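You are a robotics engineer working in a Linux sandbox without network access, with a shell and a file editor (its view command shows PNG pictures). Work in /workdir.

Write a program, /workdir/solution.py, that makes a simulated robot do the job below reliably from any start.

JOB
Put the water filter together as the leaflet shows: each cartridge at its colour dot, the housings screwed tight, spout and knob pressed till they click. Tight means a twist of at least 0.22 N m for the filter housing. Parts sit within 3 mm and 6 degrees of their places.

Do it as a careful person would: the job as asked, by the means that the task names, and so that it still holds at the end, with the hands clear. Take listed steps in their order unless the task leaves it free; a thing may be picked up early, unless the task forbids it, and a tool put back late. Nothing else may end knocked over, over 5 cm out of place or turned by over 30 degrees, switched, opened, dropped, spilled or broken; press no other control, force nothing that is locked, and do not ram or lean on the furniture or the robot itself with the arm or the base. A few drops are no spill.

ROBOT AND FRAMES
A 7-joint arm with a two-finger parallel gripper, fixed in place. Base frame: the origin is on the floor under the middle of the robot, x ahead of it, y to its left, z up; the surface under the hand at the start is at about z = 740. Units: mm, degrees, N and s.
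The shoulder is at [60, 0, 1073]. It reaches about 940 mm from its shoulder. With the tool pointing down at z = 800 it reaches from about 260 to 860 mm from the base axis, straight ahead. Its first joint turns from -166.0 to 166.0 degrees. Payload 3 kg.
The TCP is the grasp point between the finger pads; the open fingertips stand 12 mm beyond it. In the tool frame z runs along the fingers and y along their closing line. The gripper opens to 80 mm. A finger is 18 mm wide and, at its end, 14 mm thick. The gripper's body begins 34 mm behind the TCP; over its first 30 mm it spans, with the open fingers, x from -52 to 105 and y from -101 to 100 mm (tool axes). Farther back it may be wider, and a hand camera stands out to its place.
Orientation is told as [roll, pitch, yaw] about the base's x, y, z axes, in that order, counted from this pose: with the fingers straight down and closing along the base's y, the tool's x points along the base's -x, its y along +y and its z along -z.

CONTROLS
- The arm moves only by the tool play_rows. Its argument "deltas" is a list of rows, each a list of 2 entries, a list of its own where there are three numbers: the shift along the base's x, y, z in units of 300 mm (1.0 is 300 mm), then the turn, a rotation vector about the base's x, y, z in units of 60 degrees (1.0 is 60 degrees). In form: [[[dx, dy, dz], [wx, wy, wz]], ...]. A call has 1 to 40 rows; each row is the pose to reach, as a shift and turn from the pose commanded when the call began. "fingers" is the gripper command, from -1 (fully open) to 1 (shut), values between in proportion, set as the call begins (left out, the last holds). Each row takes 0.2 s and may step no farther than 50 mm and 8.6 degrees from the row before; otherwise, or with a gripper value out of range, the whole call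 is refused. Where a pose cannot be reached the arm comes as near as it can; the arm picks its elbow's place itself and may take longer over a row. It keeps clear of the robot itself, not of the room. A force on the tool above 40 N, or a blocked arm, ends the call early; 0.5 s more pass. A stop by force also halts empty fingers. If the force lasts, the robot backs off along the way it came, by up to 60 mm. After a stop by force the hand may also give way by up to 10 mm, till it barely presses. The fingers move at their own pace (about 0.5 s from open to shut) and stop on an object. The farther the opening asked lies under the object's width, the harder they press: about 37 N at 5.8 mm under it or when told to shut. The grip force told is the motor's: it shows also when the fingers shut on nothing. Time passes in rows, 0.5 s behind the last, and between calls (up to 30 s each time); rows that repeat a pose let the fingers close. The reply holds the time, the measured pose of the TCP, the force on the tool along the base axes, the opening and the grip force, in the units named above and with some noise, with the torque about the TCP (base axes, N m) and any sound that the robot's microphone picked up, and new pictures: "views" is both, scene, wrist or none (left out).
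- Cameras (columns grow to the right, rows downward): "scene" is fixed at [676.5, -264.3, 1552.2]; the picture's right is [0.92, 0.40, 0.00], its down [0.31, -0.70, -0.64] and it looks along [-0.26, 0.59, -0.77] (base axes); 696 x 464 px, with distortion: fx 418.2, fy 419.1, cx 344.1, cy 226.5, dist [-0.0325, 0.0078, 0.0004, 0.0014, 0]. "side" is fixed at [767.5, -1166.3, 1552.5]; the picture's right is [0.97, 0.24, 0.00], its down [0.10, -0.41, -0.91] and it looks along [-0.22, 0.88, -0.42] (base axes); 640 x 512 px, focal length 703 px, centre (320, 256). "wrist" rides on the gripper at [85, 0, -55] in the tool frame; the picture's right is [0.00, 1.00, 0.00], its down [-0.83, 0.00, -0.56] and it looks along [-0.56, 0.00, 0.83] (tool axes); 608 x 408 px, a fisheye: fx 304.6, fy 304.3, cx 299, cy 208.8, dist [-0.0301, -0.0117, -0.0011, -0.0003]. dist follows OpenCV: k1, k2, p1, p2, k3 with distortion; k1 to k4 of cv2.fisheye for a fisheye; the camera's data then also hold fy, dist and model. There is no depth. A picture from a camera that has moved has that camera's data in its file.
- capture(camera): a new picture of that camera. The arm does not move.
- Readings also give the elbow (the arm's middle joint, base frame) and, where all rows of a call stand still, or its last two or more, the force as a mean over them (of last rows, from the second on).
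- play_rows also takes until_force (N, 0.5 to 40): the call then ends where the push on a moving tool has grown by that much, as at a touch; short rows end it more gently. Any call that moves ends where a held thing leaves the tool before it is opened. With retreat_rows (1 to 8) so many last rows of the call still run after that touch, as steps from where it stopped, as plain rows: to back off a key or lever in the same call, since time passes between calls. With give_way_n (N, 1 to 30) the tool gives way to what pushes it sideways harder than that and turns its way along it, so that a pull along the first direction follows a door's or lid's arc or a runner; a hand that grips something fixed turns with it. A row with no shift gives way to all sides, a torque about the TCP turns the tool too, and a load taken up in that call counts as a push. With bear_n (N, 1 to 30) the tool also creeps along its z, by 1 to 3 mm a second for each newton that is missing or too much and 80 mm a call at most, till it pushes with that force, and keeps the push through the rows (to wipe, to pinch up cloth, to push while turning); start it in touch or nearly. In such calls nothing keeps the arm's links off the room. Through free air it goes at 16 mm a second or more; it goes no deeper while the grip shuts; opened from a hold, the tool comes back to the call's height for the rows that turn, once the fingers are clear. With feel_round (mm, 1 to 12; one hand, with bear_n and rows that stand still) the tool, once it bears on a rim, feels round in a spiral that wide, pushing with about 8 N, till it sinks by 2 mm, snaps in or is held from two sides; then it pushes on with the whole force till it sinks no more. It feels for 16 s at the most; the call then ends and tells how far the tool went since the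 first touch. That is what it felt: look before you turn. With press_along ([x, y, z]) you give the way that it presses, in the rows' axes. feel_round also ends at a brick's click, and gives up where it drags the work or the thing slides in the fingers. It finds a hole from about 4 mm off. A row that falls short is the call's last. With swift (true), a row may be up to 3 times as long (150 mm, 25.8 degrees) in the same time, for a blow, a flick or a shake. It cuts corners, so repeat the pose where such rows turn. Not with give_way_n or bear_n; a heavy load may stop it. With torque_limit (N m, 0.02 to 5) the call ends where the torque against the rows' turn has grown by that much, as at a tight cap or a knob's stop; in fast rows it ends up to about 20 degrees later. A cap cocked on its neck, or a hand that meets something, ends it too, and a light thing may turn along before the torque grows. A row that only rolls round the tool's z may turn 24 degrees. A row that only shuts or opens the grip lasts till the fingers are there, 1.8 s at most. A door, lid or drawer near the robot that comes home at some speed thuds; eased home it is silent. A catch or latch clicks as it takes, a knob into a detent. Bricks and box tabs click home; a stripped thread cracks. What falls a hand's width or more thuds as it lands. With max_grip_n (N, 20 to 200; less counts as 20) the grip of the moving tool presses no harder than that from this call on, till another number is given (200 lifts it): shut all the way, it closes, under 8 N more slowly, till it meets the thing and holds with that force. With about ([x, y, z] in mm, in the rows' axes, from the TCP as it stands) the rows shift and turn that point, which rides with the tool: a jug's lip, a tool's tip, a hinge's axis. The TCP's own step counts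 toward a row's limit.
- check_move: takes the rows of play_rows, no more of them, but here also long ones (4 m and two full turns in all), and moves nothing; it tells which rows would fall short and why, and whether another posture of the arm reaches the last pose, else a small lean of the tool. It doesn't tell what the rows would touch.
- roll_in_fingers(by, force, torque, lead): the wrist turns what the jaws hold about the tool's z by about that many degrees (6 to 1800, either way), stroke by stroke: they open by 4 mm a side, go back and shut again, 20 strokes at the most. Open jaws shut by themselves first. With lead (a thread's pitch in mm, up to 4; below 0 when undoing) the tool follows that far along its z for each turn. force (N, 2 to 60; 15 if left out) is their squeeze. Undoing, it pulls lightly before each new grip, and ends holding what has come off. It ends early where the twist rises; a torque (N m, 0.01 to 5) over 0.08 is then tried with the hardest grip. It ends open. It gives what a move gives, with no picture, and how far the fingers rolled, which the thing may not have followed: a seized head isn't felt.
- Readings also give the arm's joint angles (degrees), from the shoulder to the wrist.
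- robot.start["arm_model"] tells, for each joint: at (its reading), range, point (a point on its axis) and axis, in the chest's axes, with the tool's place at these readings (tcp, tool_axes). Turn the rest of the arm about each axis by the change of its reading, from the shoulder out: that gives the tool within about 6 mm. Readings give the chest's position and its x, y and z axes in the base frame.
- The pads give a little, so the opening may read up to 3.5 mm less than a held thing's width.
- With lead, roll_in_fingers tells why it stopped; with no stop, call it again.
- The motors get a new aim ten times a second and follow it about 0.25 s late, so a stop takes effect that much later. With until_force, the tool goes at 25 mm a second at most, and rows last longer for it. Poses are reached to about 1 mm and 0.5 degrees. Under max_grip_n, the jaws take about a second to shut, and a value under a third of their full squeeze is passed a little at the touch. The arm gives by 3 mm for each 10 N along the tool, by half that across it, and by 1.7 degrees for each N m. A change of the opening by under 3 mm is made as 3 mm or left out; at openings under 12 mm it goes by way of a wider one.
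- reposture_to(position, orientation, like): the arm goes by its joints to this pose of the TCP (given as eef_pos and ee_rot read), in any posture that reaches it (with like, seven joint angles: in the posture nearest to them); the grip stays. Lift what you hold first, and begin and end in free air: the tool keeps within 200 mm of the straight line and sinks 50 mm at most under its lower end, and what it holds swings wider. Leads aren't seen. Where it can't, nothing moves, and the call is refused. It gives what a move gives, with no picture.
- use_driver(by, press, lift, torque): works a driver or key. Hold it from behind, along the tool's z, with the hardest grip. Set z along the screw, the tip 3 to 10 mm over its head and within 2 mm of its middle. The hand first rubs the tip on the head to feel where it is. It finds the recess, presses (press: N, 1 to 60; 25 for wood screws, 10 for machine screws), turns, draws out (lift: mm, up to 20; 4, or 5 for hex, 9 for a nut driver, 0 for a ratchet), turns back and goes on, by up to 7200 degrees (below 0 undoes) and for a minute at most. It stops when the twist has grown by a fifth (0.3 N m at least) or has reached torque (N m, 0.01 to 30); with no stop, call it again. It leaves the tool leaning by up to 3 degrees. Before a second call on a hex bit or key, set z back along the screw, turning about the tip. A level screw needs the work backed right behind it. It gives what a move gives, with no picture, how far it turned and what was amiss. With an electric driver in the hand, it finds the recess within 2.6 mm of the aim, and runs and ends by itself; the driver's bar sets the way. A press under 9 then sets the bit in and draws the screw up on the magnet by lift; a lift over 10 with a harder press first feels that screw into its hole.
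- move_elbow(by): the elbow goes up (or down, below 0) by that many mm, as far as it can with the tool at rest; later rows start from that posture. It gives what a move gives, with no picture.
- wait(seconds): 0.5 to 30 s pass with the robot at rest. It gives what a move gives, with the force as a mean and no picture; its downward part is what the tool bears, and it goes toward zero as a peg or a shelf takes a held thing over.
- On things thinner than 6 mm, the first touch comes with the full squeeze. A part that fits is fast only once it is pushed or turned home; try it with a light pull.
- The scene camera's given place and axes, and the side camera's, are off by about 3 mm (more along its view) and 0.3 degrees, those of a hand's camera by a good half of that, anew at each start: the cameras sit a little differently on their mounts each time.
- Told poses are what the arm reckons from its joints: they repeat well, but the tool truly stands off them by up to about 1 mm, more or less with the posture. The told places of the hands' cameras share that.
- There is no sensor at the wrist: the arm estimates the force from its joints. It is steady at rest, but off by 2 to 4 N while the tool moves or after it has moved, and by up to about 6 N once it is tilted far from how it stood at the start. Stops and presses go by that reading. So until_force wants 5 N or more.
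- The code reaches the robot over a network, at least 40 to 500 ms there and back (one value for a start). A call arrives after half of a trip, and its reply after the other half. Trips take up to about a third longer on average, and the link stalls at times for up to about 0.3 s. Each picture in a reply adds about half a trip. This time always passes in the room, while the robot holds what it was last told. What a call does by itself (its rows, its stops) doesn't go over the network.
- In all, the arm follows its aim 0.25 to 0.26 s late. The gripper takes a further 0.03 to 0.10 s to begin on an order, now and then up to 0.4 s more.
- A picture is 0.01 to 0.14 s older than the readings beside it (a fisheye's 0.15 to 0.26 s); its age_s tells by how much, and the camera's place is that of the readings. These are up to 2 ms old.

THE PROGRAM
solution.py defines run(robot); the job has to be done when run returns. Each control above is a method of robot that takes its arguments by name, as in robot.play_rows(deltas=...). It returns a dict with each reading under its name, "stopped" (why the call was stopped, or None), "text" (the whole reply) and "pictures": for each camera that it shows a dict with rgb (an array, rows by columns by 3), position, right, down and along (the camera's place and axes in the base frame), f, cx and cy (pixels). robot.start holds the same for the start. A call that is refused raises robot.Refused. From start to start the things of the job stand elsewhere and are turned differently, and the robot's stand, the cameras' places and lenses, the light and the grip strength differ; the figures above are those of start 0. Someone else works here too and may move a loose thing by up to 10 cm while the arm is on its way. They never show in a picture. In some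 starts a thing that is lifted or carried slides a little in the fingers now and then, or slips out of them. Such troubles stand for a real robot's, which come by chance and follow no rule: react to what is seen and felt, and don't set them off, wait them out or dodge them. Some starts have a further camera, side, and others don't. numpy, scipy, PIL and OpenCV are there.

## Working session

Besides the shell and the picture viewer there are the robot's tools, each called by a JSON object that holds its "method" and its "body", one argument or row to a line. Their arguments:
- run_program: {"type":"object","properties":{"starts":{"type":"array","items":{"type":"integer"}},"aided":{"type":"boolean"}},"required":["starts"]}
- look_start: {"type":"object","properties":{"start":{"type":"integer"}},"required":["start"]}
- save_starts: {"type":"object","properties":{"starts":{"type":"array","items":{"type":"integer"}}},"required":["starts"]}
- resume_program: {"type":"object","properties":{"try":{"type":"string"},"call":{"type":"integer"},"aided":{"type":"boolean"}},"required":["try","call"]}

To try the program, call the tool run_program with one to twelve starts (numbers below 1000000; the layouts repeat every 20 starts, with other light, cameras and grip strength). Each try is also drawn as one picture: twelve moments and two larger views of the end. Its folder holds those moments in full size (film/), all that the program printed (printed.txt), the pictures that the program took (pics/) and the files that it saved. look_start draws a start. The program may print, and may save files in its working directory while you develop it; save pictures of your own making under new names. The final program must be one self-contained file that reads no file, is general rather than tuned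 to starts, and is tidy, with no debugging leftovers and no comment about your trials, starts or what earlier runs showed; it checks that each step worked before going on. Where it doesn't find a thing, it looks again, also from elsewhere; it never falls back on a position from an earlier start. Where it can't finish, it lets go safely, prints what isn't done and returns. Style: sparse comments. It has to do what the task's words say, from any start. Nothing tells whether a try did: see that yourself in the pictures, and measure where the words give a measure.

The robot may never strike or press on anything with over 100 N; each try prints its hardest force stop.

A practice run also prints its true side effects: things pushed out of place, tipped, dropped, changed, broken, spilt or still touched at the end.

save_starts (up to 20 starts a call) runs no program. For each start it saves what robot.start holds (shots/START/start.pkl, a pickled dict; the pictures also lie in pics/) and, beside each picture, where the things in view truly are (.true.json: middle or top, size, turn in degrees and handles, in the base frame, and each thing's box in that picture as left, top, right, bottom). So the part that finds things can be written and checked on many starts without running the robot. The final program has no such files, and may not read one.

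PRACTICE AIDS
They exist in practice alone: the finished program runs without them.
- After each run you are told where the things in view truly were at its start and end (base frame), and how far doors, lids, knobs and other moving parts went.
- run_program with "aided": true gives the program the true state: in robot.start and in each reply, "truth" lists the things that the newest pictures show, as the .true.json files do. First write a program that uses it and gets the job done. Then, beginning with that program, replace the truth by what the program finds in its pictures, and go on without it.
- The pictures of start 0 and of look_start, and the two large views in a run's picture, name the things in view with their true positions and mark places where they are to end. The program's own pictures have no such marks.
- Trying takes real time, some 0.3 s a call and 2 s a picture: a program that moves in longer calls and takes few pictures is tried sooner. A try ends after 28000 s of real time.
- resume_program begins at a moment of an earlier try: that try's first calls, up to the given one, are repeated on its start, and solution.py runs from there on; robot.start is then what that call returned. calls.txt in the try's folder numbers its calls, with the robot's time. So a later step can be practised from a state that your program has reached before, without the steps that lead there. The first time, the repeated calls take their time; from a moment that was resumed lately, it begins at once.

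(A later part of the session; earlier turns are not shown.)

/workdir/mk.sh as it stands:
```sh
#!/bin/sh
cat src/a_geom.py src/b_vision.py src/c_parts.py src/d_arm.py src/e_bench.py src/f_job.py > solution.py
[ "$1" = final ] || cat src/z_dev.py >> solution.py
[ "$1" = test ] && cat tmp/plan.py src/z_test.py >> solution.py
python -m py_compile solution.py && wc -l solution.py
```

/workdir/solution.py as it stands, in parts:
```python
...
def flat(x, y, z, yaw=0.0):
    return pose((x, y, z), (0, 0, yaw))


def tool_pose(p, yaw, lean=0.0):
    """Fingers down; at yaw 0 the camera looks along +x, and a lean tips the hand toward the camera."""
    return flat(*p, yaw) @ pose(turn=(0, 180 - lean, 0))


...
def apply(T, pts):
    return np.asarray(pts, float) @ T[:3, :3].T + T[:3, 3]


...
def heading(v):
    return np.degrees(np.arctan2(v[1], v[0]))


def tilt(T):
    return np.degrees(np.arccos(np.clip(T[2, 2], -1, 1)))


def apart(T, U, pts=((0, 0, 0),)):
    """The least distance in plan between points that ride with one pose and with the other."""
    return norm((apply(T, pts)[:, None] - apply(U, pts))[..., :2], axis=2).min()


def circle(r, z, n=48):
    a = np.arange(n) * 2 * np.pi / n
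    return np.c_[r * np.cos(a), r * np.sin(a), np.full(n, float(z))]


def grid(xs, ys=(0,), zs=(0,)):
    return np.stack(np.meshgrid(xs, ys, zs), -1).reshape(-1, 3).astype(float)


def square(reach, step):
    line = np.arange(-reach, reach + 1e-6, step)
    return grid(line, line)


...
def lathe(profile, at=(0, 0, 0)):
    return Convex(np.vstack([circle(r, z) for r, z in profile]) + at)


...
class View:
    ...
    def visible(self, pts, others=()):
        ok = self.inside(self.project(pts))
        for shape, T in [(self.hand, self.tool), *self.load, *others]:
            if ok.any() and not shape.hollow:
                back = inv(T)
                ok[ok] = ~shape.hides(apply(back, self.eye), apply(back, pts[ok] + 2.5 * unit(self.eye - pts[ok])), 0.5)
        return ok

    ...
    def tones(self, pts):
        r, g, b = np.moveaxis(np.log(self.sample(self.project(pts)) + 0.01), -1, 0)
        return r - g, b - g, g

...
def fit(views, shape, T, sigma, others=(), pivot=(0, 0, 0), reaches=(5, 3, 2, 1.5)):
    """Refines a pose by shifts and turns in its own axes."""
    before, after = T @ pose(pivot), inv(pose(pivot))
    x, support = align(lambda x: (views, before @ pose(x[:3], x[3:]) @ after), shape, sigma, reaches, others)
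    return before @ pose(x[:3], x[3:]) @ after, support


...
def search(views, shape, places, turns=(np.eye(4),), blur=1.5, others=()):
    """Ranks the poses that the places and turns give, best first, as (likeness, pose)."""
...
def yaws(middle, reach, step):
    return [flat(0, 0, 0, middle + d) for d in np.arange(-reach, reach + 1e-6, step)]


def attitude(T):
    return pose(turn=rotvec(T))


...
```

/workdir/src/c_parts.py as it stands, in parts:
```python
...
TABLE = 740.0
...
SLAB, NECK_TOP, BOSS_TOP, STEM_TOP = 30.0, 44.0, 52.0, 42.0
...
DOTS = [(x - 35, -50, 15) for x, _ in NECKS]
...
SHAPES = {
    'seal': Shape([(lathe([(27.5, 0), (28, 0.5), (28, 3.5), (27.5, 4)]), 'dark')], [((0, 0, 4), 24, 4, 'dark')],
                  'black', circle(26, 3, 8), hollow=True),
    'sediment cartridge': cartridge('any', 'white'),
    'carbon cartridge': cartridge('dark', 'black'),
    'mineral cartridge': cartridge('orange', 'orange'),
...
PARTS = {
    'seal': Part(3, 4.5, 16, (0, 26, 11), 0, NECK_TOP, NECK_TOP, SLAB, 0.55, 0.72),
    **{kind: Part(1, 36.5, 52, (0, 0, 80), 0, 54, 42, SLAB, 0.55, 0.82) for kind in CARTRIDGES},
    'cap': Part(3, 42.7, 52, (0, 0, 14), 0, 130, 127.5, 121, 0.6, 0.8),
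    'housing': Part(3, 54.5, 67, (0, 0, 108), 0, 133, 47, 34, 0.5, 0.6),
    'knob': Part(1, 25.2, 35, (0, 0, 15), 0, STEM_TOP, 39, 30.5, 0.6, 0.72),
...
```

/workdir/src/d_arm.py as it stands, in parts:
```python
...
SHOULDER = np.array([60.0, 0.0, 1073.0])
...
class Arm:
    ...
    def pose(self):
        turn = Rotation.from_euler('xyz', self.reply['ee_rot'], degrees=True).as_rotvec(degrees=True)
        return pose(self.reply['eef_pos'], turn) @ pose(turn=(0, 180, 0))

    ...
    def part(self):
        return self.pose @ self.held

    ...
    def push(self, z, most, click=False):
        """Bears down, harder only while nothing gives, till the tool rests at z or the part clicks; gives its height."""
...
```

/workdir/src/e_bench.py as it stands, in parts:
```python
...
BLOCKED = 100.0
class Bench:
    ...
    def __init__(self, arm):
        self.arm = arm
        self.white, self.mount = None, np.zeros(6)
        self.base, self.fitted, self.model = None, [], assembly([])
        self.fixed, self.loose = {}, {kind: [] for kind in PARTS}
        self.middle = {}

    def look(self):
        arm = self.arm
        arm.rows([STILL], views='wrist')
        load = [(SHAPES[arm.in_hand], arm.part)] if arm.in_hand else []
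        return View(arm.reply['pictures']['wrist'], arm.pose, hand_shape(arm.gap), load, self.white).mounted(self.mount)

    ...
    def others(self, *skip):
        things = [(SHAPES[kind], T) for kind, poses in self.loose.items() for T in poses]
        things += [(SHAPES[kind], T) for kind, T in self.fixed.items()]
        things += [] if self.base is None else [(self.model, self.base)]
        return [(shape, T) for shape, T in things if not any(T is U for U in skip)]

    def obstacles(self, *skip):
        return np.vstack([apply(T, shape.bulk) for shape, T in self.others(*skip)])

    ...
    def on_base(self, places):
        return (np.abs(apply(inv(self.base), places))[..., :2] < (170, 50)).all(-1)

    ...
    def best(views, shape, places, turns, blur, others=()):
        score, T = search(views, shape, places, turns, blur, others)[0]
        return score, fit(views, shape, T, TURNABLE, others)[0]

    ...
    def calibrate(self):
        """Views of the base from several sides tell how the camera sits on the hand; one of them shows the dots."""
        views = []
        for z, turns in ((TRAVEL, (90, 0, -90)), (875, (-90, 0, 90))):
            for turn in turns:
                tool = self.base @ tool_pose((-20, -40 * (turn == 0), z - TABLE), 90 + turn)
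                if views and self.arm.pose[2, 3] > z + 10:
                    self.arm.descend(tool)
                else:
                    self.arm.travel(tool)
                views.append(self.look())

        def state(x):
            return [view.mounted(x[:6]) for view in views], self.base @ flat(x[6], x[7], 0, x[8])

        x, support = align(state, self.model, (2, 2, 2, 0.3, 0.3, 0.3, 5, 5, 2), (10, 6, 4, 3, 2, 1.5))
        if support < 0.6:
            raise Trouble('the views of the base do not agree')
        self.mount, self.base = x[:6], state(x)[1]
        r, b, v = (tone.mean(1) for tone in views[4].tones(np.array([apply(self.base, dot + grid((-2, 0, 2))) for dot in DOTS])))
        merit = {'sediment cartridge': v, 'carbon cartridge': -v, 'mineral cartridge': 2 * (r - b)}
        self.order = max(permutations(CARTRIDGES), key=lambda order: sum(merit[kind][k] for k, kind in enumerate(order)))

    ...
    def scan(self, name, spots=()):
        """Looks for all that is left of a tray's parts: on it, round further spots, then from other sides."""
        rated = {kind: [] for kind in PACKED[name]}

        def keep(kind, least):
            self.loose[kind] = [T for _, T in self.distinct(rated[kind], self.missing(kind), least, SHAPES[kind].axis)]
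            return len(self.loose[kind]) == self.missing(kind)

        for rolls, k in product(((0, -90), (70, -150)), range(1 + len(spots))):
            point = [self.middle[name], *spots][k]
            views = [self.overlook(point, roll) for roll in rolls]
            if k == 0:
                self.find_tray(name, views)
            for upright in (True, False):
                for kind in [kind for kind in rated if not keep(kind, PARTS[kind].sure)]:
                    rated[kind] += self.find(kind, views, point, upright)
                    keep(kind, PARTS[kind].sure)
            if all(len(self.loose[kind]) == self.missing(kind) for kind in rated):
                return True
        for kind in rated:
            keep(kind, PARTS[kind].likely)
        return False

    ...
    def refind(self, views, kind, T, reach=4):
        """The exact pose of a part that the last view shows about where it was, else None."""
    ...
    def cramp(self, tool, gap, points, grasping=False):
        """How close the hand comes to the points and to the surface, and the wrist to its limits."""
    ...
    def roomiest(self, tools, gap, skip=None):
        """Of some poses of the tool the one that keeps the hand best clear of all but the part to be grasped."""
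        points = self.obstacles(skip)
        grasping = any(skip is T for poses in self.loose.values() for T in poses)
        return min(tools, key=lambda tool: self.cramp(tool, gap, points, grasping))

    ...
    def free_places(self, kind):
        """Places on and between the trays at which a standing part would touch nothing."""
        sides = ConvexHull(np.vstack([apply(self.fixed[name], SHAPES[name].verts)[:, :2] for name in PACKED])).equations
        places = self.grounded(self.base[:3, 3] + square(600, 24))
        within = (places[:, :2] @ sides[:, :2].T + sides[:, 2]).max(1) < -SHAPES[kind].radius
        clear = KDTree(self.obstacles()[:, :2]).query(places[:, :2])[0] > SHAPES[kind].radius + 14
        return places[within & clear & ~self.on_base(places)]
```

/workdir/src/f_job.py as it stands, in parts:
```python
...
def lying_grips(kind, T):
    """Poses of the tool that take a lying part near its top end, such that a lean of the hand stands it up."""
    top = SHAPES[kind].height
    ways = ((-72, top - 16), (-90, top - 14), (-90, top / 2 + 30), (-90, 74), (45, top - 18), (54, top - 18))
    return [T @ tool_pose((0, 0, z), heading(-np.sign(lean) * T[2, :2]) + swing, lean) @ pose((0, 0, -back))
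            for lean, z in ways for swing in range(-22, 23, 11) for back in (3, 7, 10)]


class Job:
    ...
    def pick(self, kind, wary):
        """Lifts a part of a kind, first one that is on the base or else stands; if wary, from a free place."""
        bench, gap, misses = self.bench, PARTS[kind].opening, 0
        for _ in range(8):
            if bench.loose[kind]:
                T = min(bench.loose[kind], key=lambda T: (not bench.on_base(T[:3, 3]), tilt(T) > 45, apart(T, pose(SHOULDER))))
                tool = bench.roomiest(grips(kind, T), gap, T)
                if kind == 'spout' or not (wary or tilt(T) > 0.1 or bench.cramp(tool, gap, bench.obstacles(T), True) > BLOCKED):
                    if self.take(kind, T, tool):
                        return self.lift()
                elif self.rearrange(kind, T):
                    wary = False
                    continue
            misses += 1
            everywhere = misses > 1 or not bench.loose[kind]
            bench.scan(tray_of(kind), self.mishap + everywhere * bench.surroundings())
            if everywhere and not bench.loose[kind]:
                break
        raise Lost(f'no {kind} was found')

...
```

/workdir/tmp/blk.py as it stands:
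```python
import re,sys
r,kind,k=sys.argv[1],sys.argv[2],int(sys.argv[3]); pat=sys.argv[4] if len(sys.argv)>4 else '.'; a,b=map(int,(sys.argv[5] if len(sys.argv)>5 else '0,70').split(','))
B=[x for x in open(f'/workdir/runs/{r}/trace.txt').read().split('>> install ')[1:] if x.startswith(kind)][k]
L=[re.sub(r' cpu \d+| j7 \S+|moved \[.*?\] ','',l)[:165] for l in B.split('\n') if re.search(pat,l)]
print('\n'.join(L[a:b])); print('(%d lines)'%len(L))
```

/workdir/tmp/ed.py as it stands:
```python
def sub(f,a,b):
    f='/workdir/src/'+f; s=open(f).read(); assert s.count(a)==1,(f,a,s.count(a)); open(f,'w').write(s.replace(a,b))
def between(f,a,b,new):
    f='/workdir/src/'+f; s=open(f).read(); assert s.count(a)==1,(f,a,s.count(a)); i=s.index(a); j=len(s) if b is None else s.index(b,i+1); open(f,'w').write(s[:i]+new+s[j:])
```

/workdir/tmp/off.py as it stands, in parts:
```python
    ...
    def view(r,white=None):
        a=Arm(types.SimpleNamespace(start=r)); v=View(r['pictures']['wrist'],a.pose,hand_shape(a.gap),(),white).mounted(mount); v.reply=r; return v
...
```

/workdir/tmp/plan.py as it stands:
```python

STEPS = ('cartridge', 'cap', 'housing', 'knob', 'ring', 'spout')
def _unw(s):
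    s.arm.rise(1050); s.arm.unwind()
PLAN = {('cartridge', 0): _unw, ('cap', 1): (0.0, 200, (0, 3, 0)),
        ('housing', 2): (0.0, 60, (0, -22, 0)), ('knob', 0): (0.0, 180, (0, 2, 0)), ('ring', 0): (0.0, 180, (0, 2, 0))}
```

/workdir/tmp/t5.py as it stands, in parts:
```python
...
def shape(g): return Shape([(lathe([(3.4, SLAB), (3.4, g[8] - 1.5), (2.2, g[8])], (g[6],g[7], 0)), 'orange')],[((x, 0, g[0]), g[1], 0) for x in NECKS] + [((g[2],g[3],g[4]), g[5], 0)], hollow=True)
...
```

```bash
cd /workdir; ls runs | tail -5; python tmp/blk.py 036_start285 spout 0 '.' 0,140 | grep -v -E 'search|fit (seal|housing|knob|trim|cap)' | cut -c1-170 | head -110
```

```text
035_start9
036_start222
036_start243
036_start264
036_start285
spout (135.1, 20.25)
>> pick spout
>> take spout
670 1431.1 8   [548.7, 310.9, 995.9] [0.1, -8.2, 147.1] F [-2.0, -1.0, -2.1] M 0.05 gap 25.8 0.1
671 1433.3 8  g80 [715.5, 165.8, 996.0] [0.1, 0.0, 131.7] F [-1.0, 0.7, -2.7] M 0.21 gap 79.8 0.0
672 LOOK 90 [715.4, 165.9, 996.1] [0.1, 0.0, 131.7]
673 1435.2 2   [715.4, 166.1, 999.8] [0.1, 0.0, 131.7] F [-1.6, 0.4, -3.1] M 0.21 gap 79.8 0.1
674 1439.3 17  g80 [734.4, 182.9, 1000.1] [-0.2, -15.0, 41.2] F [-0.7, 0.4, -0.6] M 0.0 gap 79.8 0.2
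675 LOOK 91 [734.4, 182.8, 1000.1] [-0.2, -15.0, 41.2]
   fit spout [733.3 181.1 746.0|0.0 0.0 -137] sup 0.48 
676 1443.3 6 {'until': 8} g26 [734.5, 182.4, 943.3] [-0.2, -14.9, 41.7] F [-0.1, -0.8, -2.1] M 0.05 gap 25.8 0.0
677 LOOK 92 [734.5, 182.5, 943.5] [-0.2, -14.9, 41.7]
   fit spout [735.3 183.3 746.0|0.0 0.0 -138] sup 0.59 
678 1446.0 2 {'until': 8}  [734.1, 182.1, 925.1] [0.2, -15.2, 42.1] F [-2.8, -2.0, 0.1] M -0.06 gap 25.8 0.1
679 1449.4 14 {'until': 8}  [733.8, 181.9, 883.7] [0.2, -15.1, 42.6] F [-1.6, -0.6, -0.6] M 0.25 gap 25.8 0.0
680 1451.5 6  g0 [733.8, 182.0, 883.6] [0.3, -15.1, 42.6] F [-1.6, -0.6, -0.6] M 0.25 gap 9.9 40.0
>> lift
681 1453.7 8   [733.8, 182.0, 908.7] [0.2, -15.2, 42.6] F [-1.2, -0.7, -1.9] M 0.18 gap 9.3 40.0
>> insert spout (135.1, 20.25)
>> bring spout (135.1, 20.25)
>> carry
682 1455.9 8   [733.5, 181.7, 1063.1] [0.3, -15.1, 42.6] F [-1.9, -0.8, -0.5] M 0.01 gap 9.3 39.7
683 1458.4 9   [545.3, 311.4, 1062.3] [0.1, -14.6, 47.2] F [-2.2, -1.1, -2.8] M 0.02 gap 9.3 39.8
684 LOOK 93 [545.5, 311.3, 1062.3] [0.1, -14.6, 47.2]
   fit spout [546.3 312.7 923.9|0.3 0.3 -133] sup 0.40 
   fit spout [548.3 313.7 901.4|2.1 2.9 -133] sup 0.50 
   fit spout [548.7 314.5 902.4|-1.3 -0.7 -132] sup 0.61 
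   fit spout [547.5 313.0 902.0|3.6 4.4 -133] sup 0.63 
   fit spout [591.3 357.0 926.6|-16.6 -16.1 -132] sup 0.57 
   fit spout [542.8 309.3 905.5|6.2 6.1 -133] sup 0.44 
   fit spout [554.0 319.0 897.6|-2.5 -2.2 -133] sup 0.62 
   fit base [433.8 390.2 740.0|0.0 0.0 -43] sup 0.87 
   fit base [433.8 390.2 740.0|0.0 0.0 -43] sup 0.87 
685 1464.4 7 {'until': 8}  [533.7, 298.1, 986.9] [0.2, -20.4, 47.1] F [-1.3, -1.1, -0.9] M -0.09 gap 9.3 39.7
686 LOOK 94 [533.7, 298.1, 986.9] [0.2, -20.4, 47.1]
   fit spout [545.6 310.9 827.2|0.3 0.6 -133] sup 0.59 
   fit spout [579.5 351.5 838.3|-13.6 -16.4 -134] sup 0.54 
   fit spout [584.4 351.5 851.6|-12.9 -13.1 -133] sup 0.54 
   fit spout [551.5 316.1 817.9|-2.4 -2.1 -133] sup 0.56 
   fit spout [555.4 319.1 808.4|-0.9 0.3 -133] sup 0.59 
   fit spout [550.7 314.4 806.2|1.3 2.5 -133] sup 0.48 
   fit spout [569.2 335.3 827.9|-5.8 -5.7 -133] sup 0.41 
   fit base [433.8 389.5 740.0|0.0 0.0 -43] sup 0.87 
   fit base [433.8 389.5 740.0|0.0 0.0 -43] sup 0.87 
687 1468.5 3 {'until': 8}  [533.6, 298.0, 956.8] [0.4, -21.0, 46.5] F [-1.1, -1.3, -1.9] M 0.1 gap 9.3 40.2
688 1469.5 2   [533.6, 298.0, 957.0] [0.4, -21.1, 46.5] F [-1.1, -1.3, -1.9] M 0.1 gap 9.3 40.2
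689 1470.6 2   [534.0, 296.7, 956.5] [0.8, -21.3, 46.4] F [-0.9, -1.1, -2.3] M 0.11 gap 9.3 40.1
690 1471.6 2   [532.9, 296.7, 956.3] [0.8, -21.3, 46.4] F [-1.2, -1.8, -2.0] M 0.1 gap 9.3 39.7
691 1472.7 2   [533.0, 296.7, 956.2] [0.8, -21.3, 46.4] F [-1.1, -1.8, -2.0] M 0.1 gap 9.3 40.0
692 1477.3 20 {'until': 7}  [533.9, 297.5, 937.2] [0.3, -21.0, 46.6] F [-2.1, -0.8, -0.8] M 0.15 gap 9.3 39.9
693 1479.3 7 {'bear_': 7}  [534.1, 297.8, 930.4] [0.2, -21.2, 46.6] F [0.0, 0.1, 5.2] M 0.17 gap 9.3 40.2
>> fasten spout (135.1, 20.25)
694 1481.3 7 {'bear_': 6}  [534.1, 297.9, 930.4] [0.2, -21.2, 46.6] F [0.0, 0.0, 5.1] M 0.17 gap 9.3 40.2
695 1483.4 7 {'bear_': 10}  [534.0, 297.8, 930.2] [0.2, -21.2, 46.6] F [-0.5, -0.4, 9.1] M 0.17 gap 9.3 40.1
696 1485.4 7 {'bear_': 14}  [535.0, 297.4, 929.1] [0.2, -21.3, 46.7] F [-1.0, 0.2, 13.7] M 0.17 gap 9.3 40.4
697 1487.4 7 {'bear_': 14}  [535.2, 297.6, 929.1] [0.2, -21.3, 46.7] F [-1.3, 0.0, 14.1] M 0.17 gap 9.3 40.3
698 1489.5 7 {'bear_': 18}  [535.4, 297.6, 929.0] [0.2, -21.4, 46.7] F [-1.7, 0.3, 17.9] M 0.16 gap 9.3 39.8
699 1491.5 7 {'bear_': 22}  [535.3, 297.5, 929.0] [0.1, -21.6, 46.7] F [-1.3, 0.7, 21.2] M 0.15 gap 9.3 39.8
700 1493.5 7 {'bear_': 26}  [536.1, 297.5, 928.9] [0.1, -21.7, 46.6] F [-1.7, 0.0, 24.5] M 0.16 gap 9.3 40.1
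701 1495.6 7 {'bear_': 30}  [536.5, 297.6, 925.4] [0.1, -21.9, 46.7] F [-1.8, 0.9, 28.9] M 0.11 gap 9.3 40.0
702 1497.6 7 {'bear_': 30}  [536.3, 297.5, 925.2] [0.0, -22.0, 46.7] F [-1.9, 0.6, 30.8] M 0.13 gap 9.3 40.1
703 1499.0 4 {'bear_': 1}  [534.8, 298.1, 925.5] [0.1, -21.2, 46.7] F [1.3, 2.3, 0.6] M 0.09 gap 9.3 40.2
704 1500.5 3  g19 [533.9, 297.7, 924.9] [0.4, -20.8, 46.6] F [-1.2, 0.2, 0.7] M 0.09 gap 19.2 0.1
!! trouble in fasten the spout has not clicked
>> take_stock spout (135.1, 20.25)
>> free_hand
>> find_base
705 1502.7 8   [533.9, 297.1, 1070.7] [0.4, -20.8, 46.6] F [-2.0, -1.4, -1.6] M 0.02 gap 19.2 0.1
706 1505.1 9  g80 [450.7, 407.4, 1074.5] [0.1, 19.9, 46.4] F [-2.3, -1.0, -3.4] M 0.15 gap 80.1 0.0
707 LOOK 95 [450.9, 407.2, 1074.5] [0.1, 19.9, 46.4]
   fit base [434.0 389.6 740.0|0.0 0.0 -43] sup 0.65 
708 1509.2 12  g80 [423.3, 412.3, 1075.3] [0.0, 20.2, 116.2] F [-5.0, -0.2, -3.3] M 0.27 gap 80.1 0.1
709 LOOK 96 [423.3, 412.2, 1075.2] [0.0, 20.1, 116.1]
   fit base [434.2 389.4 740.0|0.0 0.0 -43] sup 0.71 
>> inspect spout (135.1, 20.25)
710 1514.9 18  g80 [546.8, 311.7, 999.7] [-0.3, -15.3, 31.9] F [-1.4, 0.6, -2.1] M 0.17 gap 80.1 0.2
711 1516.0 2 {'until': 8}  [545.8, 311.6, 994.3] [-0.1, -14.8, 31.9] F [-2.4, -0.9, -1.7] M 0.26 gap 80.1 0.0
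712 LOOK 97 [545.7, 311.6, 994.3] [-0.1, -14.8, 31.9]
   fit spout [547.8 312.8 772.7|0.9 -0.4 -137] sup 0.55 
   SEAT spout [-1.7 0.2 -3.3|-0.3 0.9 -4]
>> take_seated spout
>> take spout
713 1518.0 2   [545.8, 311.7, 1022.1] [-0.1, -14.8, 31.9] F [-0.4, 0.3, -1.1] M -0.02 gap 80.1 0.1
714 1522.2 18  g80 [528.2, 294.3, 1022.9] [0.2, 0.1, 132.3] F [-1.9, 0.4, -1.5] M -0.07 gap 80.1 0.1
715 LOOK 98 [528.2, 294.3, 1022.9] [0.2, 0.1, 132.2]
716 1527.2 17  g80 [545.8, 311.7, 1015.8] [-0.2, -15.3, 42.9] F [-2.1, -0.8, -0.8] M 0.13 gap 80.1 0.1
717 LOOK 99 [545.8, 311.7, 1015.8] [-0.2, -15.3, 43.0]
718 1530.7 6 {'until': 8} g26 [546.8, 312.1, 970.3] [0.0, -14.8, 42.9] F [-2.1, 0.3, -1.7] M 0.04 gap 26.1 0.1
719 LOOK 100 [546.9, 312.1, 970.6] [0.0, -14.8, 42.9]
   fit spout [548.6 313.0 772.7|0.0 0.0 -138] sup 0.50 
720 1533.5 2 {'until': 8}  [547.1, 311.8, 951.6] [0.0, -14.8, 41.9] F [-2.2, -0.5, -1.4] M 0.05 gap 26.1 0.0
721 1536.9 14 {'until': 8}  [547.6, 311.1, 910.5] [0.0, -14.8, 41.9] F [-1.6, 0.2, -1.0] M 0.03 gap 26.1 0.1
722 1537.9 2   [547.3, 312.1, 910.5] [0.0, -14.8, 41.9] F [-1.8, -0.4, -0.5] M 0.02 gap 26.1 0.1
723 1539.9 6  g0 [546.9, 311.9, 910.5] [0.5, -15.3, 42.1] F [-2.2, -0.4, -0.7] M 0.1 gap 9.6 40.2
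724 1541.0 2 {'until': 10}  [547.0, 311.9, 910.5] [0.5, -15.3, 46.7] F [-0.3, -1.3, -2.2] M 0.12 gap 9.6 40.3
>> fasten spout (135.1, 20.25)
725 1543.0 7 {'bear_': 6}  [547.6, 312.6, 909.9] [0.5, -15.1, 46.7] F [-2.0, -2.1, 5.5] M 0.05 gap 9.6 40.1
726 1545.0 7 {'bear_': 6}  [547.5, 312.4, 909.9] [0.5, -15.3, 46.7] F [-3.2, -1.0, 4.9] M 0.08 gap 9.6 40.1
727 1547.1 7 {'bear_': 10}  [547.8, 312.3, 909.7] [0.6, -15.4, 46.7] F [-2.6, -1.1, 10.3] M 0.08 gap 9.6 40.2
728 1549.1 7 {'bear_': 14}  [549.6, 315.4, 908.7] [0.3, -15.3, 46.9] F [3.8, 7.2, 12.7] M 0.11 gap 9.6 40.3 HEARD snap
729 1550.5 4 {'bear_': 1}  [548.8, 314.8, 909.0] [0.3, -15.6, 46.8] F [3.9, 6.6, 1.8] M 0.12 gap 9.6 39.7
730 1552.6 3  g19 [549.3, 315.4, 908.5] [0.1, -15.5, 46.9] F [-1.1, -1.0, -1.1] M 0.01 gap 18.6 0.0
>> inspect spout (135.1, 20.25)
731 1554.4 6   [547.0, 311.5, 993.4] [0.1, -15.4, 46.9] F [-1.8, -1.3, -2.0] M 0.04 gap 18.6 0.1
732 LOOK 101 [546.9, 311.6, 993.2] [0.1, -15.4, 46.9]
   fit spout [548.0 313.3 772.9|-0.0 0.3 -133] sup 0.60 
   SEAT spout [-2.2 -0.0 -3.1|-0.2 -0.2 -0]
>> withdraw
>> free_hand
733 1556.7 3   [547.0, 311.6, 1049.6] [0.1, -15.4, 46.9] F [-3.6, -0.7, -1.0] M 0.1 gap 18.6 0.0
```

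View /workdir/runs/036_start285/film.png

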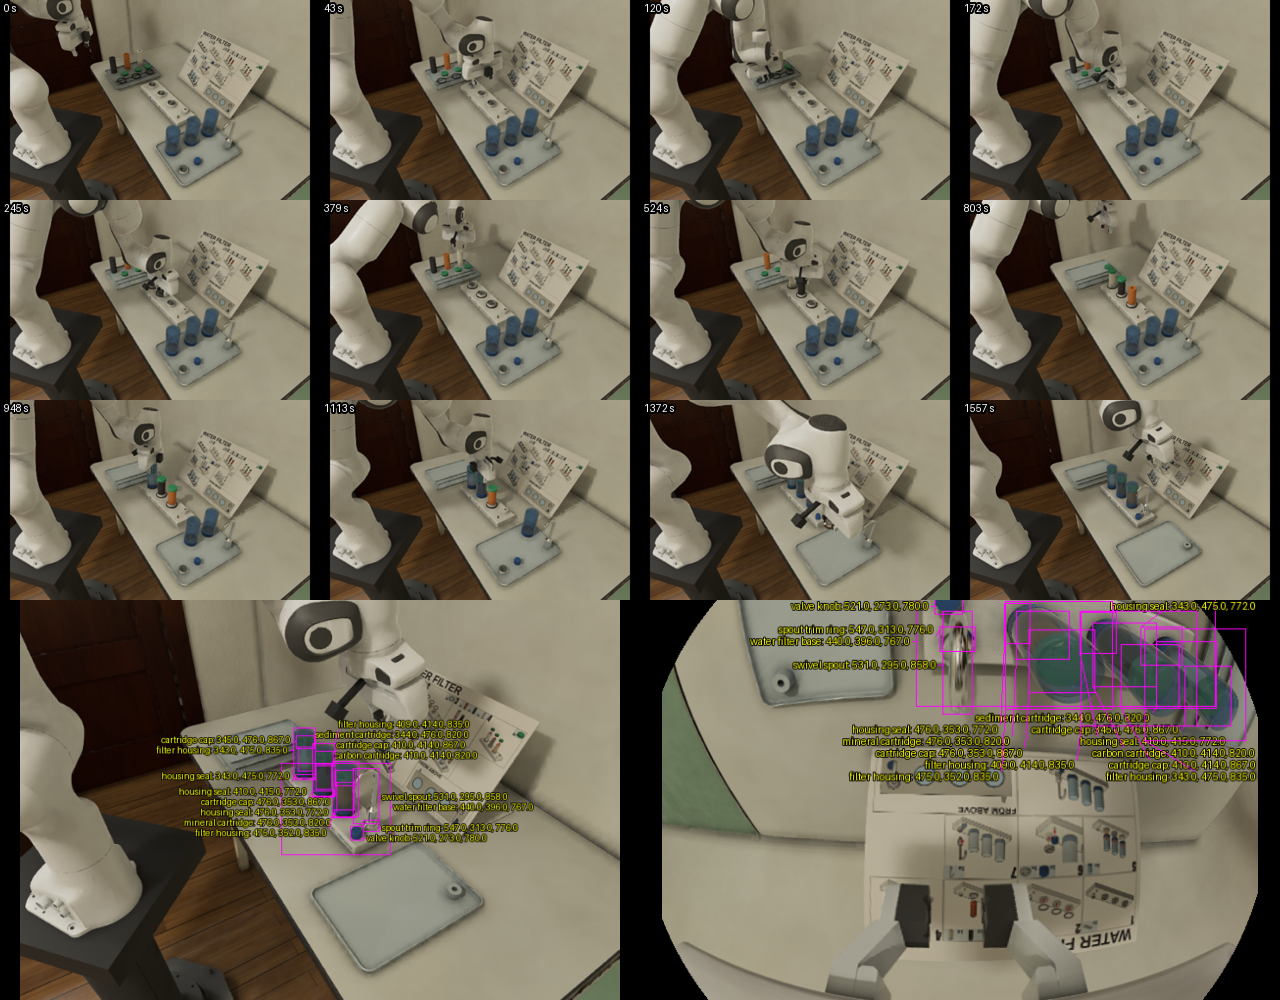

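```bash
cd /workdir; cp -r src src_036; ./mk.sh final; awk 'length>120{print FILENAME":"FNR": "length": "$0}' src/[a-f]_*.py; python -m pyflakes solution.py 2>&1 | head; python - <<'EOF'
import ast,re
s=open('/workdir/solution.py').read(); t=ast.parse(s)
names=[n.name for n in ast.walk(t) if isinstance(n,(ast.FunctionDef,ast.ClassDef))]
for n in t.body:
    if isinstance(n,ast.Assign):
        for x in ast.walk(n.targets[0]):
            if isinstance(x,ast.Name): names.append(x.id)
    if isinstance(n,(ast.Import,ast.ImportFrom)): names+= [a.asname or a.name for a in n.names]
print([n for n in names if len(re.findall(r'\b'+n+r'\b',s))<2])
EOF
for r in 222 243 264 285; do echo $r; grep -c '!!' runs/036_start$r/trace.txt; grep -B1 -E "^[0-9]+ [0-9.]+ 5  " runs/036_start$r/trace.txt | grep -oE 'M [-0-9.]+' | tr '\n' ' '; echo; grep -c HEARD runs/036_start$r/trace.txt; done
```

```text
1354 solution.py
src/c_parts.py:30: 123: GOOSENECK = [(0, 0, 54), *[(27 - 27 * np.cos(a), 0, 131 + 27 * np.sin(a)) for a in np.linspace(0, np.pi, 7)], (54, 0, 114)]
src/c_parts.py:39: 122:     'housing': Shape([(lathe([(28.4, 0), (28.4, 18)]), 'blue'), (lathe([(27.3, 17), (26.6, 117), (21.5, 122.5)]), 'any')],
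src/c_parts.py:76: 122:     return [pose((0, 0, 10))] + [flat(0, 0, 0.3 * shape.radius, yaw) @ pose(turn=(0, 17, 0)) for yaw in range(0, 360, 60)]
src/c_parts.py:102: 133:     boxes = [((-w, w), sorted((s * g, s * (g + t))), zs) for s in (1, -1) for w, t, zs in ((9, 14, (-12, 12)), (12, 28, (-34, -12)))]
src/d_arm.py:30: 121:     """A tool that leans far has to point across or toward the robot, and with the camera below it only one way round."""
src/d_arm.py:163: 121:         """Bears down, harder only while nothing gives, till the tool rests at z or the part clicks; gives its height."""
src/e_bench.py:132: 129:         r, b, v = (tone.mean(1) for tone in views[4].tones(np.array([apply(self.base, dot + grid((-2, 0, 2))) for dot in DOTS])))
src/e_bench.py:134: 121:         self.order = max(permutations(CARTRIDGES), key=lambda order: sum(merit[kind][k] for k, kind in enumerate(order)))
src/e_bench.py:174: 123:             return [self.best(views, shape, np.vstack([p + square(12, 2) for p in holders]), yaws(0, 180, 6), 1.5, others)]
src/e_bench.py:182: 135:             if support > 0.4 and apply(T, shape.verts)[:, 2].min() > TABLE - 7 and all(apart(T @ shape.middle, U) > 25 for U in taken):
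src/e_bench.py:211: 126:                 if apart(T, view.tool) < 200 and view.visible(apply(T, SHAPES[kind].verts[::3]), self.others(T)).mean() > 0.8:
src/e_bench.py:233: 125:             turns = [attitude(view.tool) @ pose(turn=turn) @ arm.held for turn in grid(range(-15, 16, 5), range(-21, 22, 3))]
src/e_bench.py:235: 134:             fits = [fit([view], shape, U, (2, 1, 3, 2, 2, spin), pivot=pivot) for _, U in search([view], shape, places, turns, 3)[:6]]
src/f_job.py:99: 132:             T[:] = min(ends, key=lambda U: min(map(cramp, lying_grips(kind, U))) + sum(apart(U, pose(p)) for p in self.mishap) / 20)
src/f_job.py:116: 123:         place = min((pose(p) @ turn for p in bench.free_places(kind) for turn in yaws(0, 170, 20)), key=cost, default=None)
src/f_job.py:128: 127:                 T = min(bench.loose[kind], key=lambda T: (not bench.on_base(T[:3, 3]), tilt(T) > 45, apart(T, pose(SHOULDER))))
src/f_job.py:130: 128:                 if kind == 'spout' or not (wary or tilt(T) > 0.1 or bench.cramp(tool, gap, bench.obstacles(T), True) > BLOCKED):
src/f_job.py:171: 121:         """Lowers the held part into its seat; if it lands on a rim, looks again and then tries a little to each side."""
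src/f_job.py:197: 123:         turns = range(0, 360, 5) if across is None else [across + flip + d for flip in (0, 180) for d in range(-20, 21, 5)]
src/f_job.py:212: 124:         tool = bench.roomiest([tool_pose((*T[:2, 3], TABLE + SLAB + 14.5), heading(shift) + flip) for flip in (0, 180)], 74)
src/f_job.py:237: 123:         housing, support = fit([self.bench.look()], SHAPES['housing'], housing, (2, 2, 0.5, 0, 0, 0), reaches=(9, 5, 3, 2))
src/f_job.py:269: 130:             tool = bench.roomiest([bench.base @ tool_pose((*xy, height - TABLE), yaw, part.lean) for yaw in range(0, 360, 5)], 80)
src/f_job.py:297: 123:                 arm.push(arm.pose[2, 3] - (arm.part[2, 3] - TABLE - part.home), 30 if kind == 'spout' else 18, click=snaps)
python3.13: No module named pyflakes
['run']
222
0
M 0.13 M 0.13 M 0.09 M 0.04 M 0.18 M 0.2 M 0.07 M 0.08 M 0.01 M 0.05 M 0.09 M 0.05 M -0.03 M -0.04 M -0.06 M -0.05 M 0.01 M 0.03 M -0.22 M 0.23 M 0.58 M 0.02 M 0.12 M 0.17 M 0.04 M 0.0 M 0.05 M 0.11 M 0.08 M 0.13 M 0.15 M -0.08 M 0.36 M 0.66 M 0.13 M -0.08 M 0.63 M 0.25 
2
243
0
M 0.19 M 0.13 M 0.05 M -0.01 M 0.1 M 0.04 M -0.01 M -0.03 M 0.03 M 0.05 M 0.05 M -0.03 M 0.05 M -0.09 M -0.04 M -0.01 M -0.02 M -0.03 M -0.6 M 0.16 M 0.86 M 0.07 M 0.27 M 0.14 M 0.1 M 0.2 M 0.17 M 0.22 M 0.14 M 0.07 M -0.02 M -0.78 M 0.45 M 0.85 M 0.35 M -0.3 M 0.29 M 0.72 M -0.63 
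2
264
0
M -0.56 M 0.64 M -0.11 M -0.25 M 0.02 M 0.48 M 1.05 M 0.5 M -0.2 M 0.18 M 0.44 M 0.6 M 0.12 
2
285
1
M -0.61 M 0.96 M -0.11 M -0.39 M 0.78 M 0.12 M -0.29 M 0.55 M -0.03 
2
```

```bash
cd /workdir/tmp; cat > p1.py <<'EOF'
from ed import *
sub('c_parts.py',"GOOSENECK = [(0, 0, 54), *[(27 - 27 * np.cos(a), 0, 131 + 27 * np.sin(a)) for a in np.linspace(0, np.pi, 7)], (54, 0, 114)]",
"BEND = [(27 - 27 * np.cos(a), 0, 131 + 27 * np.sin(a)) for a in np.linspace(0, np.pi, 7)]\nGOOSENECK = [(0, 0, 54), *BEND, (54, 0, 114)]")
sub('c_parts.py',"""'blue'), (lathe([(27.3, 17), (26.6, 117), (21.5, 122.5)]), 'any')],
                     (), 'blue', circle(14, 115, 5)),""","""'blue'),
                      (lathe([(27.3, 17), (26.6, 117), (21.5, 122.5)]), 'any')], (), 'blue', circle(14, 115, 5)),""")
sub('c_parts.py',"    return [pose((0, 0, 10))] + [flat(0, 0, 0.3 * shape.radius, yaw) @ pose(turn=(0, 17, 0)) for yaw in range(0, 360, 60)]",
"    askew = [flat(0, 0, 0.3 * shape.radius, yaw) @ pose(turn=(0, 17, 0)) for yaw in range(0, 360, 60)]\n    return [pose((0, 0, 10)), *askew]")
sub('c_parts.py',"zs) for s in (1, -1) for w, t, zs in","zs)\n             for s in (1, -1) for w, t, zs in")
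sub('d_arm.py',"A tool that leans far has to point across or toward the robot, and with the camera below it only one way round.","A tool that leans far has to point across or toward the robot, and only one way round if the camera is low.")
sub('d_arm.py',"Bears down, harder only while nothing gives, till the tool rests at z or the part clicks; gives its height.","Bears down, harder only while nothing gives, till the tool rests at z or it clicks; gives its height.")
sub('e_bench.py',"        r, b, v = (tone.mean(1) for tone in views[4].tones(np.array([apply(self.base, dot + grid((-2, 0, 2))) for dot in DOTS])))\n",
"        self.read_dots(views[4])\n\n    def read_dots(self, view):\n        \"\"\"The colour dots on the base's front give the order of the cartridges.\"\"\"\n        spots = np.array([apply(self.base, dot + grid((-2, 0, 2))) for dot in DOTS])\n        r, b, v = (tone.mean(1) for tone in view.tones(spots))\n")
sub('e_bench.py',"key=lambda order: sum(merit[kind][k] for k, kind in enumerate(order)))","key=lambda row: sum(merit[kind][k] for k, kind in enumerate(row)))")
sub('e_bench.py',"Views of the base from several sides tell how the camera sits on the hand; one of them shows the dots.","Views of the base from several sides tell how the camera sits on the hand.")
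sub('e_bench.py',"            return [self.best(views, shape, np.vstack([p + square(12, 2) for p in holders]), yaws(0, 180, 6), 1.5, others)]",
"            places = np.vstack([holder + square(12, 2) for holder in holders])\n            return [self.best(views, shape, places, yaws(0, 180, 6), 1.5, others)]")
sub('e_bench.py',"            if support > 0.4 and apply(T, shape.verts)[:, 2].min() > TABLE - 7 and all(apart(T @ shape.middle, U) > 25 for U in taken):",
"            sunk = apply(T, shape.verts)[:, 2].min() <= TABLE - 7\n            if support > 0.4 and not sunk and all(apart(T @ shape.middle, U) > 25 for U in taken):")
between('e_bench.py',"                if apart(T, view.tool) < 200 and view.visible(","        return True\n\n    def follow_base",
"""                if apart(T, view.tool) < 200:
                    shown = view.visible(apply(T, SHAPES[kind].verts[::3]), self.others(T)).mean()
                    if shown > 0.8 and self.refind([view], kind, T) is None:
                        return False
""")
sub('e_bench.py',"            turns = [attitude(view.tool) @ pose(turn=turn) @ arm.held for turn in grid(range(-15, 16, 5), range(-21, 22, 3))]",
"            swings = grid(range(-15, 16, 5), range(-21, 22, 3))\n            turns = [attitude(view.tool) @ pose(turn=turn) @ arm.held for turn in swings]")
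sub('e_bench.py',"            fits = [fit([view], shape, U, (2, 1, 3, 2, 2, spin), pivot=pivot) for _, U in search([view], shape, places, turns, 3)[:6]]",
"            hits = search([view], shape, places, turns, 3)[:6]\n            fits = [fit([view], shape, U, (2, 1, 3, 2, 2, spin), pivot=pivot) for _, U in hits]")
sub('f_job.py',"key=lambda U: min(map(cramp, lying_grips(kind, U))) + sum(apart(U, pose(p)) for p in self.mishap) / 20)",
"key=lambda U: min(map(cramp, lying_grips(kind, U)))\n                       + sum(apart(U, pose(p)) for p in self.mishap) / 20)")
sub('f_job.py',"        place = min((pose(p) @ turn for p in bench.free_places(kind) for turn in yaws(0, 170, 20)), key=cost, default=None)",
"        places = [pose(p) @ turn for p in bench.free_places(kind) for turn in yaws(0, 170, 20)]\n        place = min(places, key=cost, default=None)")
sub('f_job.py',"        bench, gap, misses = self.bench, PARTS[kind].opening, 0\n        for _ in range(8):",
"        bench, gap, misses = self.bench, PARTS[kind].opening, 0\n\n        def rank(T):\n            return not bench.on_base(T[:3, 3]), tilt(T) > 45, apart(T, pose(SHOULDER))\n\n        for _ in range(8):")
sub('f_job.py',"key=lambda T: (not bench.on_base(T[:3, 3]), tilt(T) > 45, apart(T, pose(SHOULDER))))","key=rank)")
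sub('f_job.py',"                if kind == 'spout' or not (wary or tilt(T) > 0.1 or bench.cramp(tool, gap, bench.obstacles(T), True) > BLOCKED):",
"                hemmed_in = bench.cramp(tool, gap, bench.obstacles(T), True) > BLOCKED\n                if kind == 'spout' or not (wary or hemmed_in or tilt(T) > 0.1):")
sub('f_job.py',"Lowers the held part into its seat; if it lands on a rim, looks again and then tries a little to each side.","Lowers the held part into its seat; if it lands on a rim, looks again, then tries a little to each side.")
sub('f_job.py',"        turns = range(0, 360, 5) if across is None else [across + flip + d for flip in (0, 180) for d in range(-20, 21, 5)]\n",
"        turns = range(0, 360, 5)\n        if across is not None:\n            turns = [across + flip + d for flip in (0, 180) for d in range(-20, 21, 5)]\n")
sub('f_job.py',"        tool = bench.roomiest([tool_pose((*T[:2, 3], TABLE + SLAB + 14.5), heading(shift) + flip) for flip in (0, 180)], 74)",
"        tools = [tool_pose((*T[:2, 3], TABLE + SLAB + 14.5), heading(shift) + flip) for flip in (0, 180)]\n        tool = bench.roomiest(tools, 74)")
sub('f_job.py',"        housing, support = fit([self.bench.look()], SHAPES","        view = self.bench.look()\n        housing, support = fit([view], SHAPES")
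sub('f_job.py',"            tool = bench.roomiest([bench.base @ tool_pose((*xy, height - TABLE), yaw, part.lean) for yaw in range(0, 360, 5)], 80)",
"            tools = [bench.base @ tool_pose((*xy, height - TABLE), yaw, part.lean) for yaw in range(0, 360, 5)]\n            tool = bench.roomiest(tools, 80)")
sub('f_job.py',"                arm.push(arm.pose[2, 3] - (arm.part[2, 3] - TABLE - part.home), 30 if kind == 'spout' else 18, click=snaps)",
"                proud = arm.part[2, 3] - TABLE - part.home\n                arm.push(arm.pose[2, 3] - proud, 30 if kind == 'spout' else 18, click=snaps)")
sub('e_bench.py',"        self.middle = {}\n","        self.middle, self.order = {}, None\n")
EOF
python p1.py; cd ..; ./mk.sh final; awk 'length>120{print FILENAME":"FNR": "length": "$0}' src/[a-f]_*.py; diff <(cat src_036/[a-f]_*.py) solution.py | grep -c '^>' ; grep -n -E 'open\(|pickle|truth|print\(' solution.py; sed -n '/def unchanged/,/def measure_held/p' solution.py
```

```text
1380 solution.py
53
1343:                print(f'Trying the {kind} again: {trouble}.')
1367:            print(f'The hand may not be clear: {trouble}.')
1376:        print('The water filter is put together.')
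1379:        print(f'Stopped: {trouble}. Not fitted: {left}.')
    def unchanged(self, view):
        """Whether the loose parts that show well near the hand are still in their places."""
        for kind, poses in self.loose.items():
            for T in poses:
                if apart(T, view.tool) < 200:
                    shown = view.visible(apply(T, SHAPES[kind].verts[::3]), self.others(T)).mean()
                    if shown > 0.8 and self.refind([view], kind, T) is None:
                        return False
        return True

    def follow_base(self, view, xy):
        """Refines the base's pose round one of its seats; tells whether it is still about where it was."""
        others = self.others(self.base)
        turns = [turn @ flat(-xy[0], -xy[1], 0) for turn in yaws(heading(self.base[:, 0]), 1, 1)]
        score, T = search([view], self.model, apply(self.base, (*xy, 0)) + square(4, 1), turns, 2, others)[0]
        kept, moved = (fit([view], self.model, U, (2, 2, 0, 0, 0, 0.5), others, pivot=(*xy, 0)) for U in (self.base, T))
        T, support = moved if moved[1] > kept[1] + 0.05 else kept
        if score > 0.25 and support > 0.5:
            self.base = T
        return self.base is T

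    def measure_held(self, view):
```

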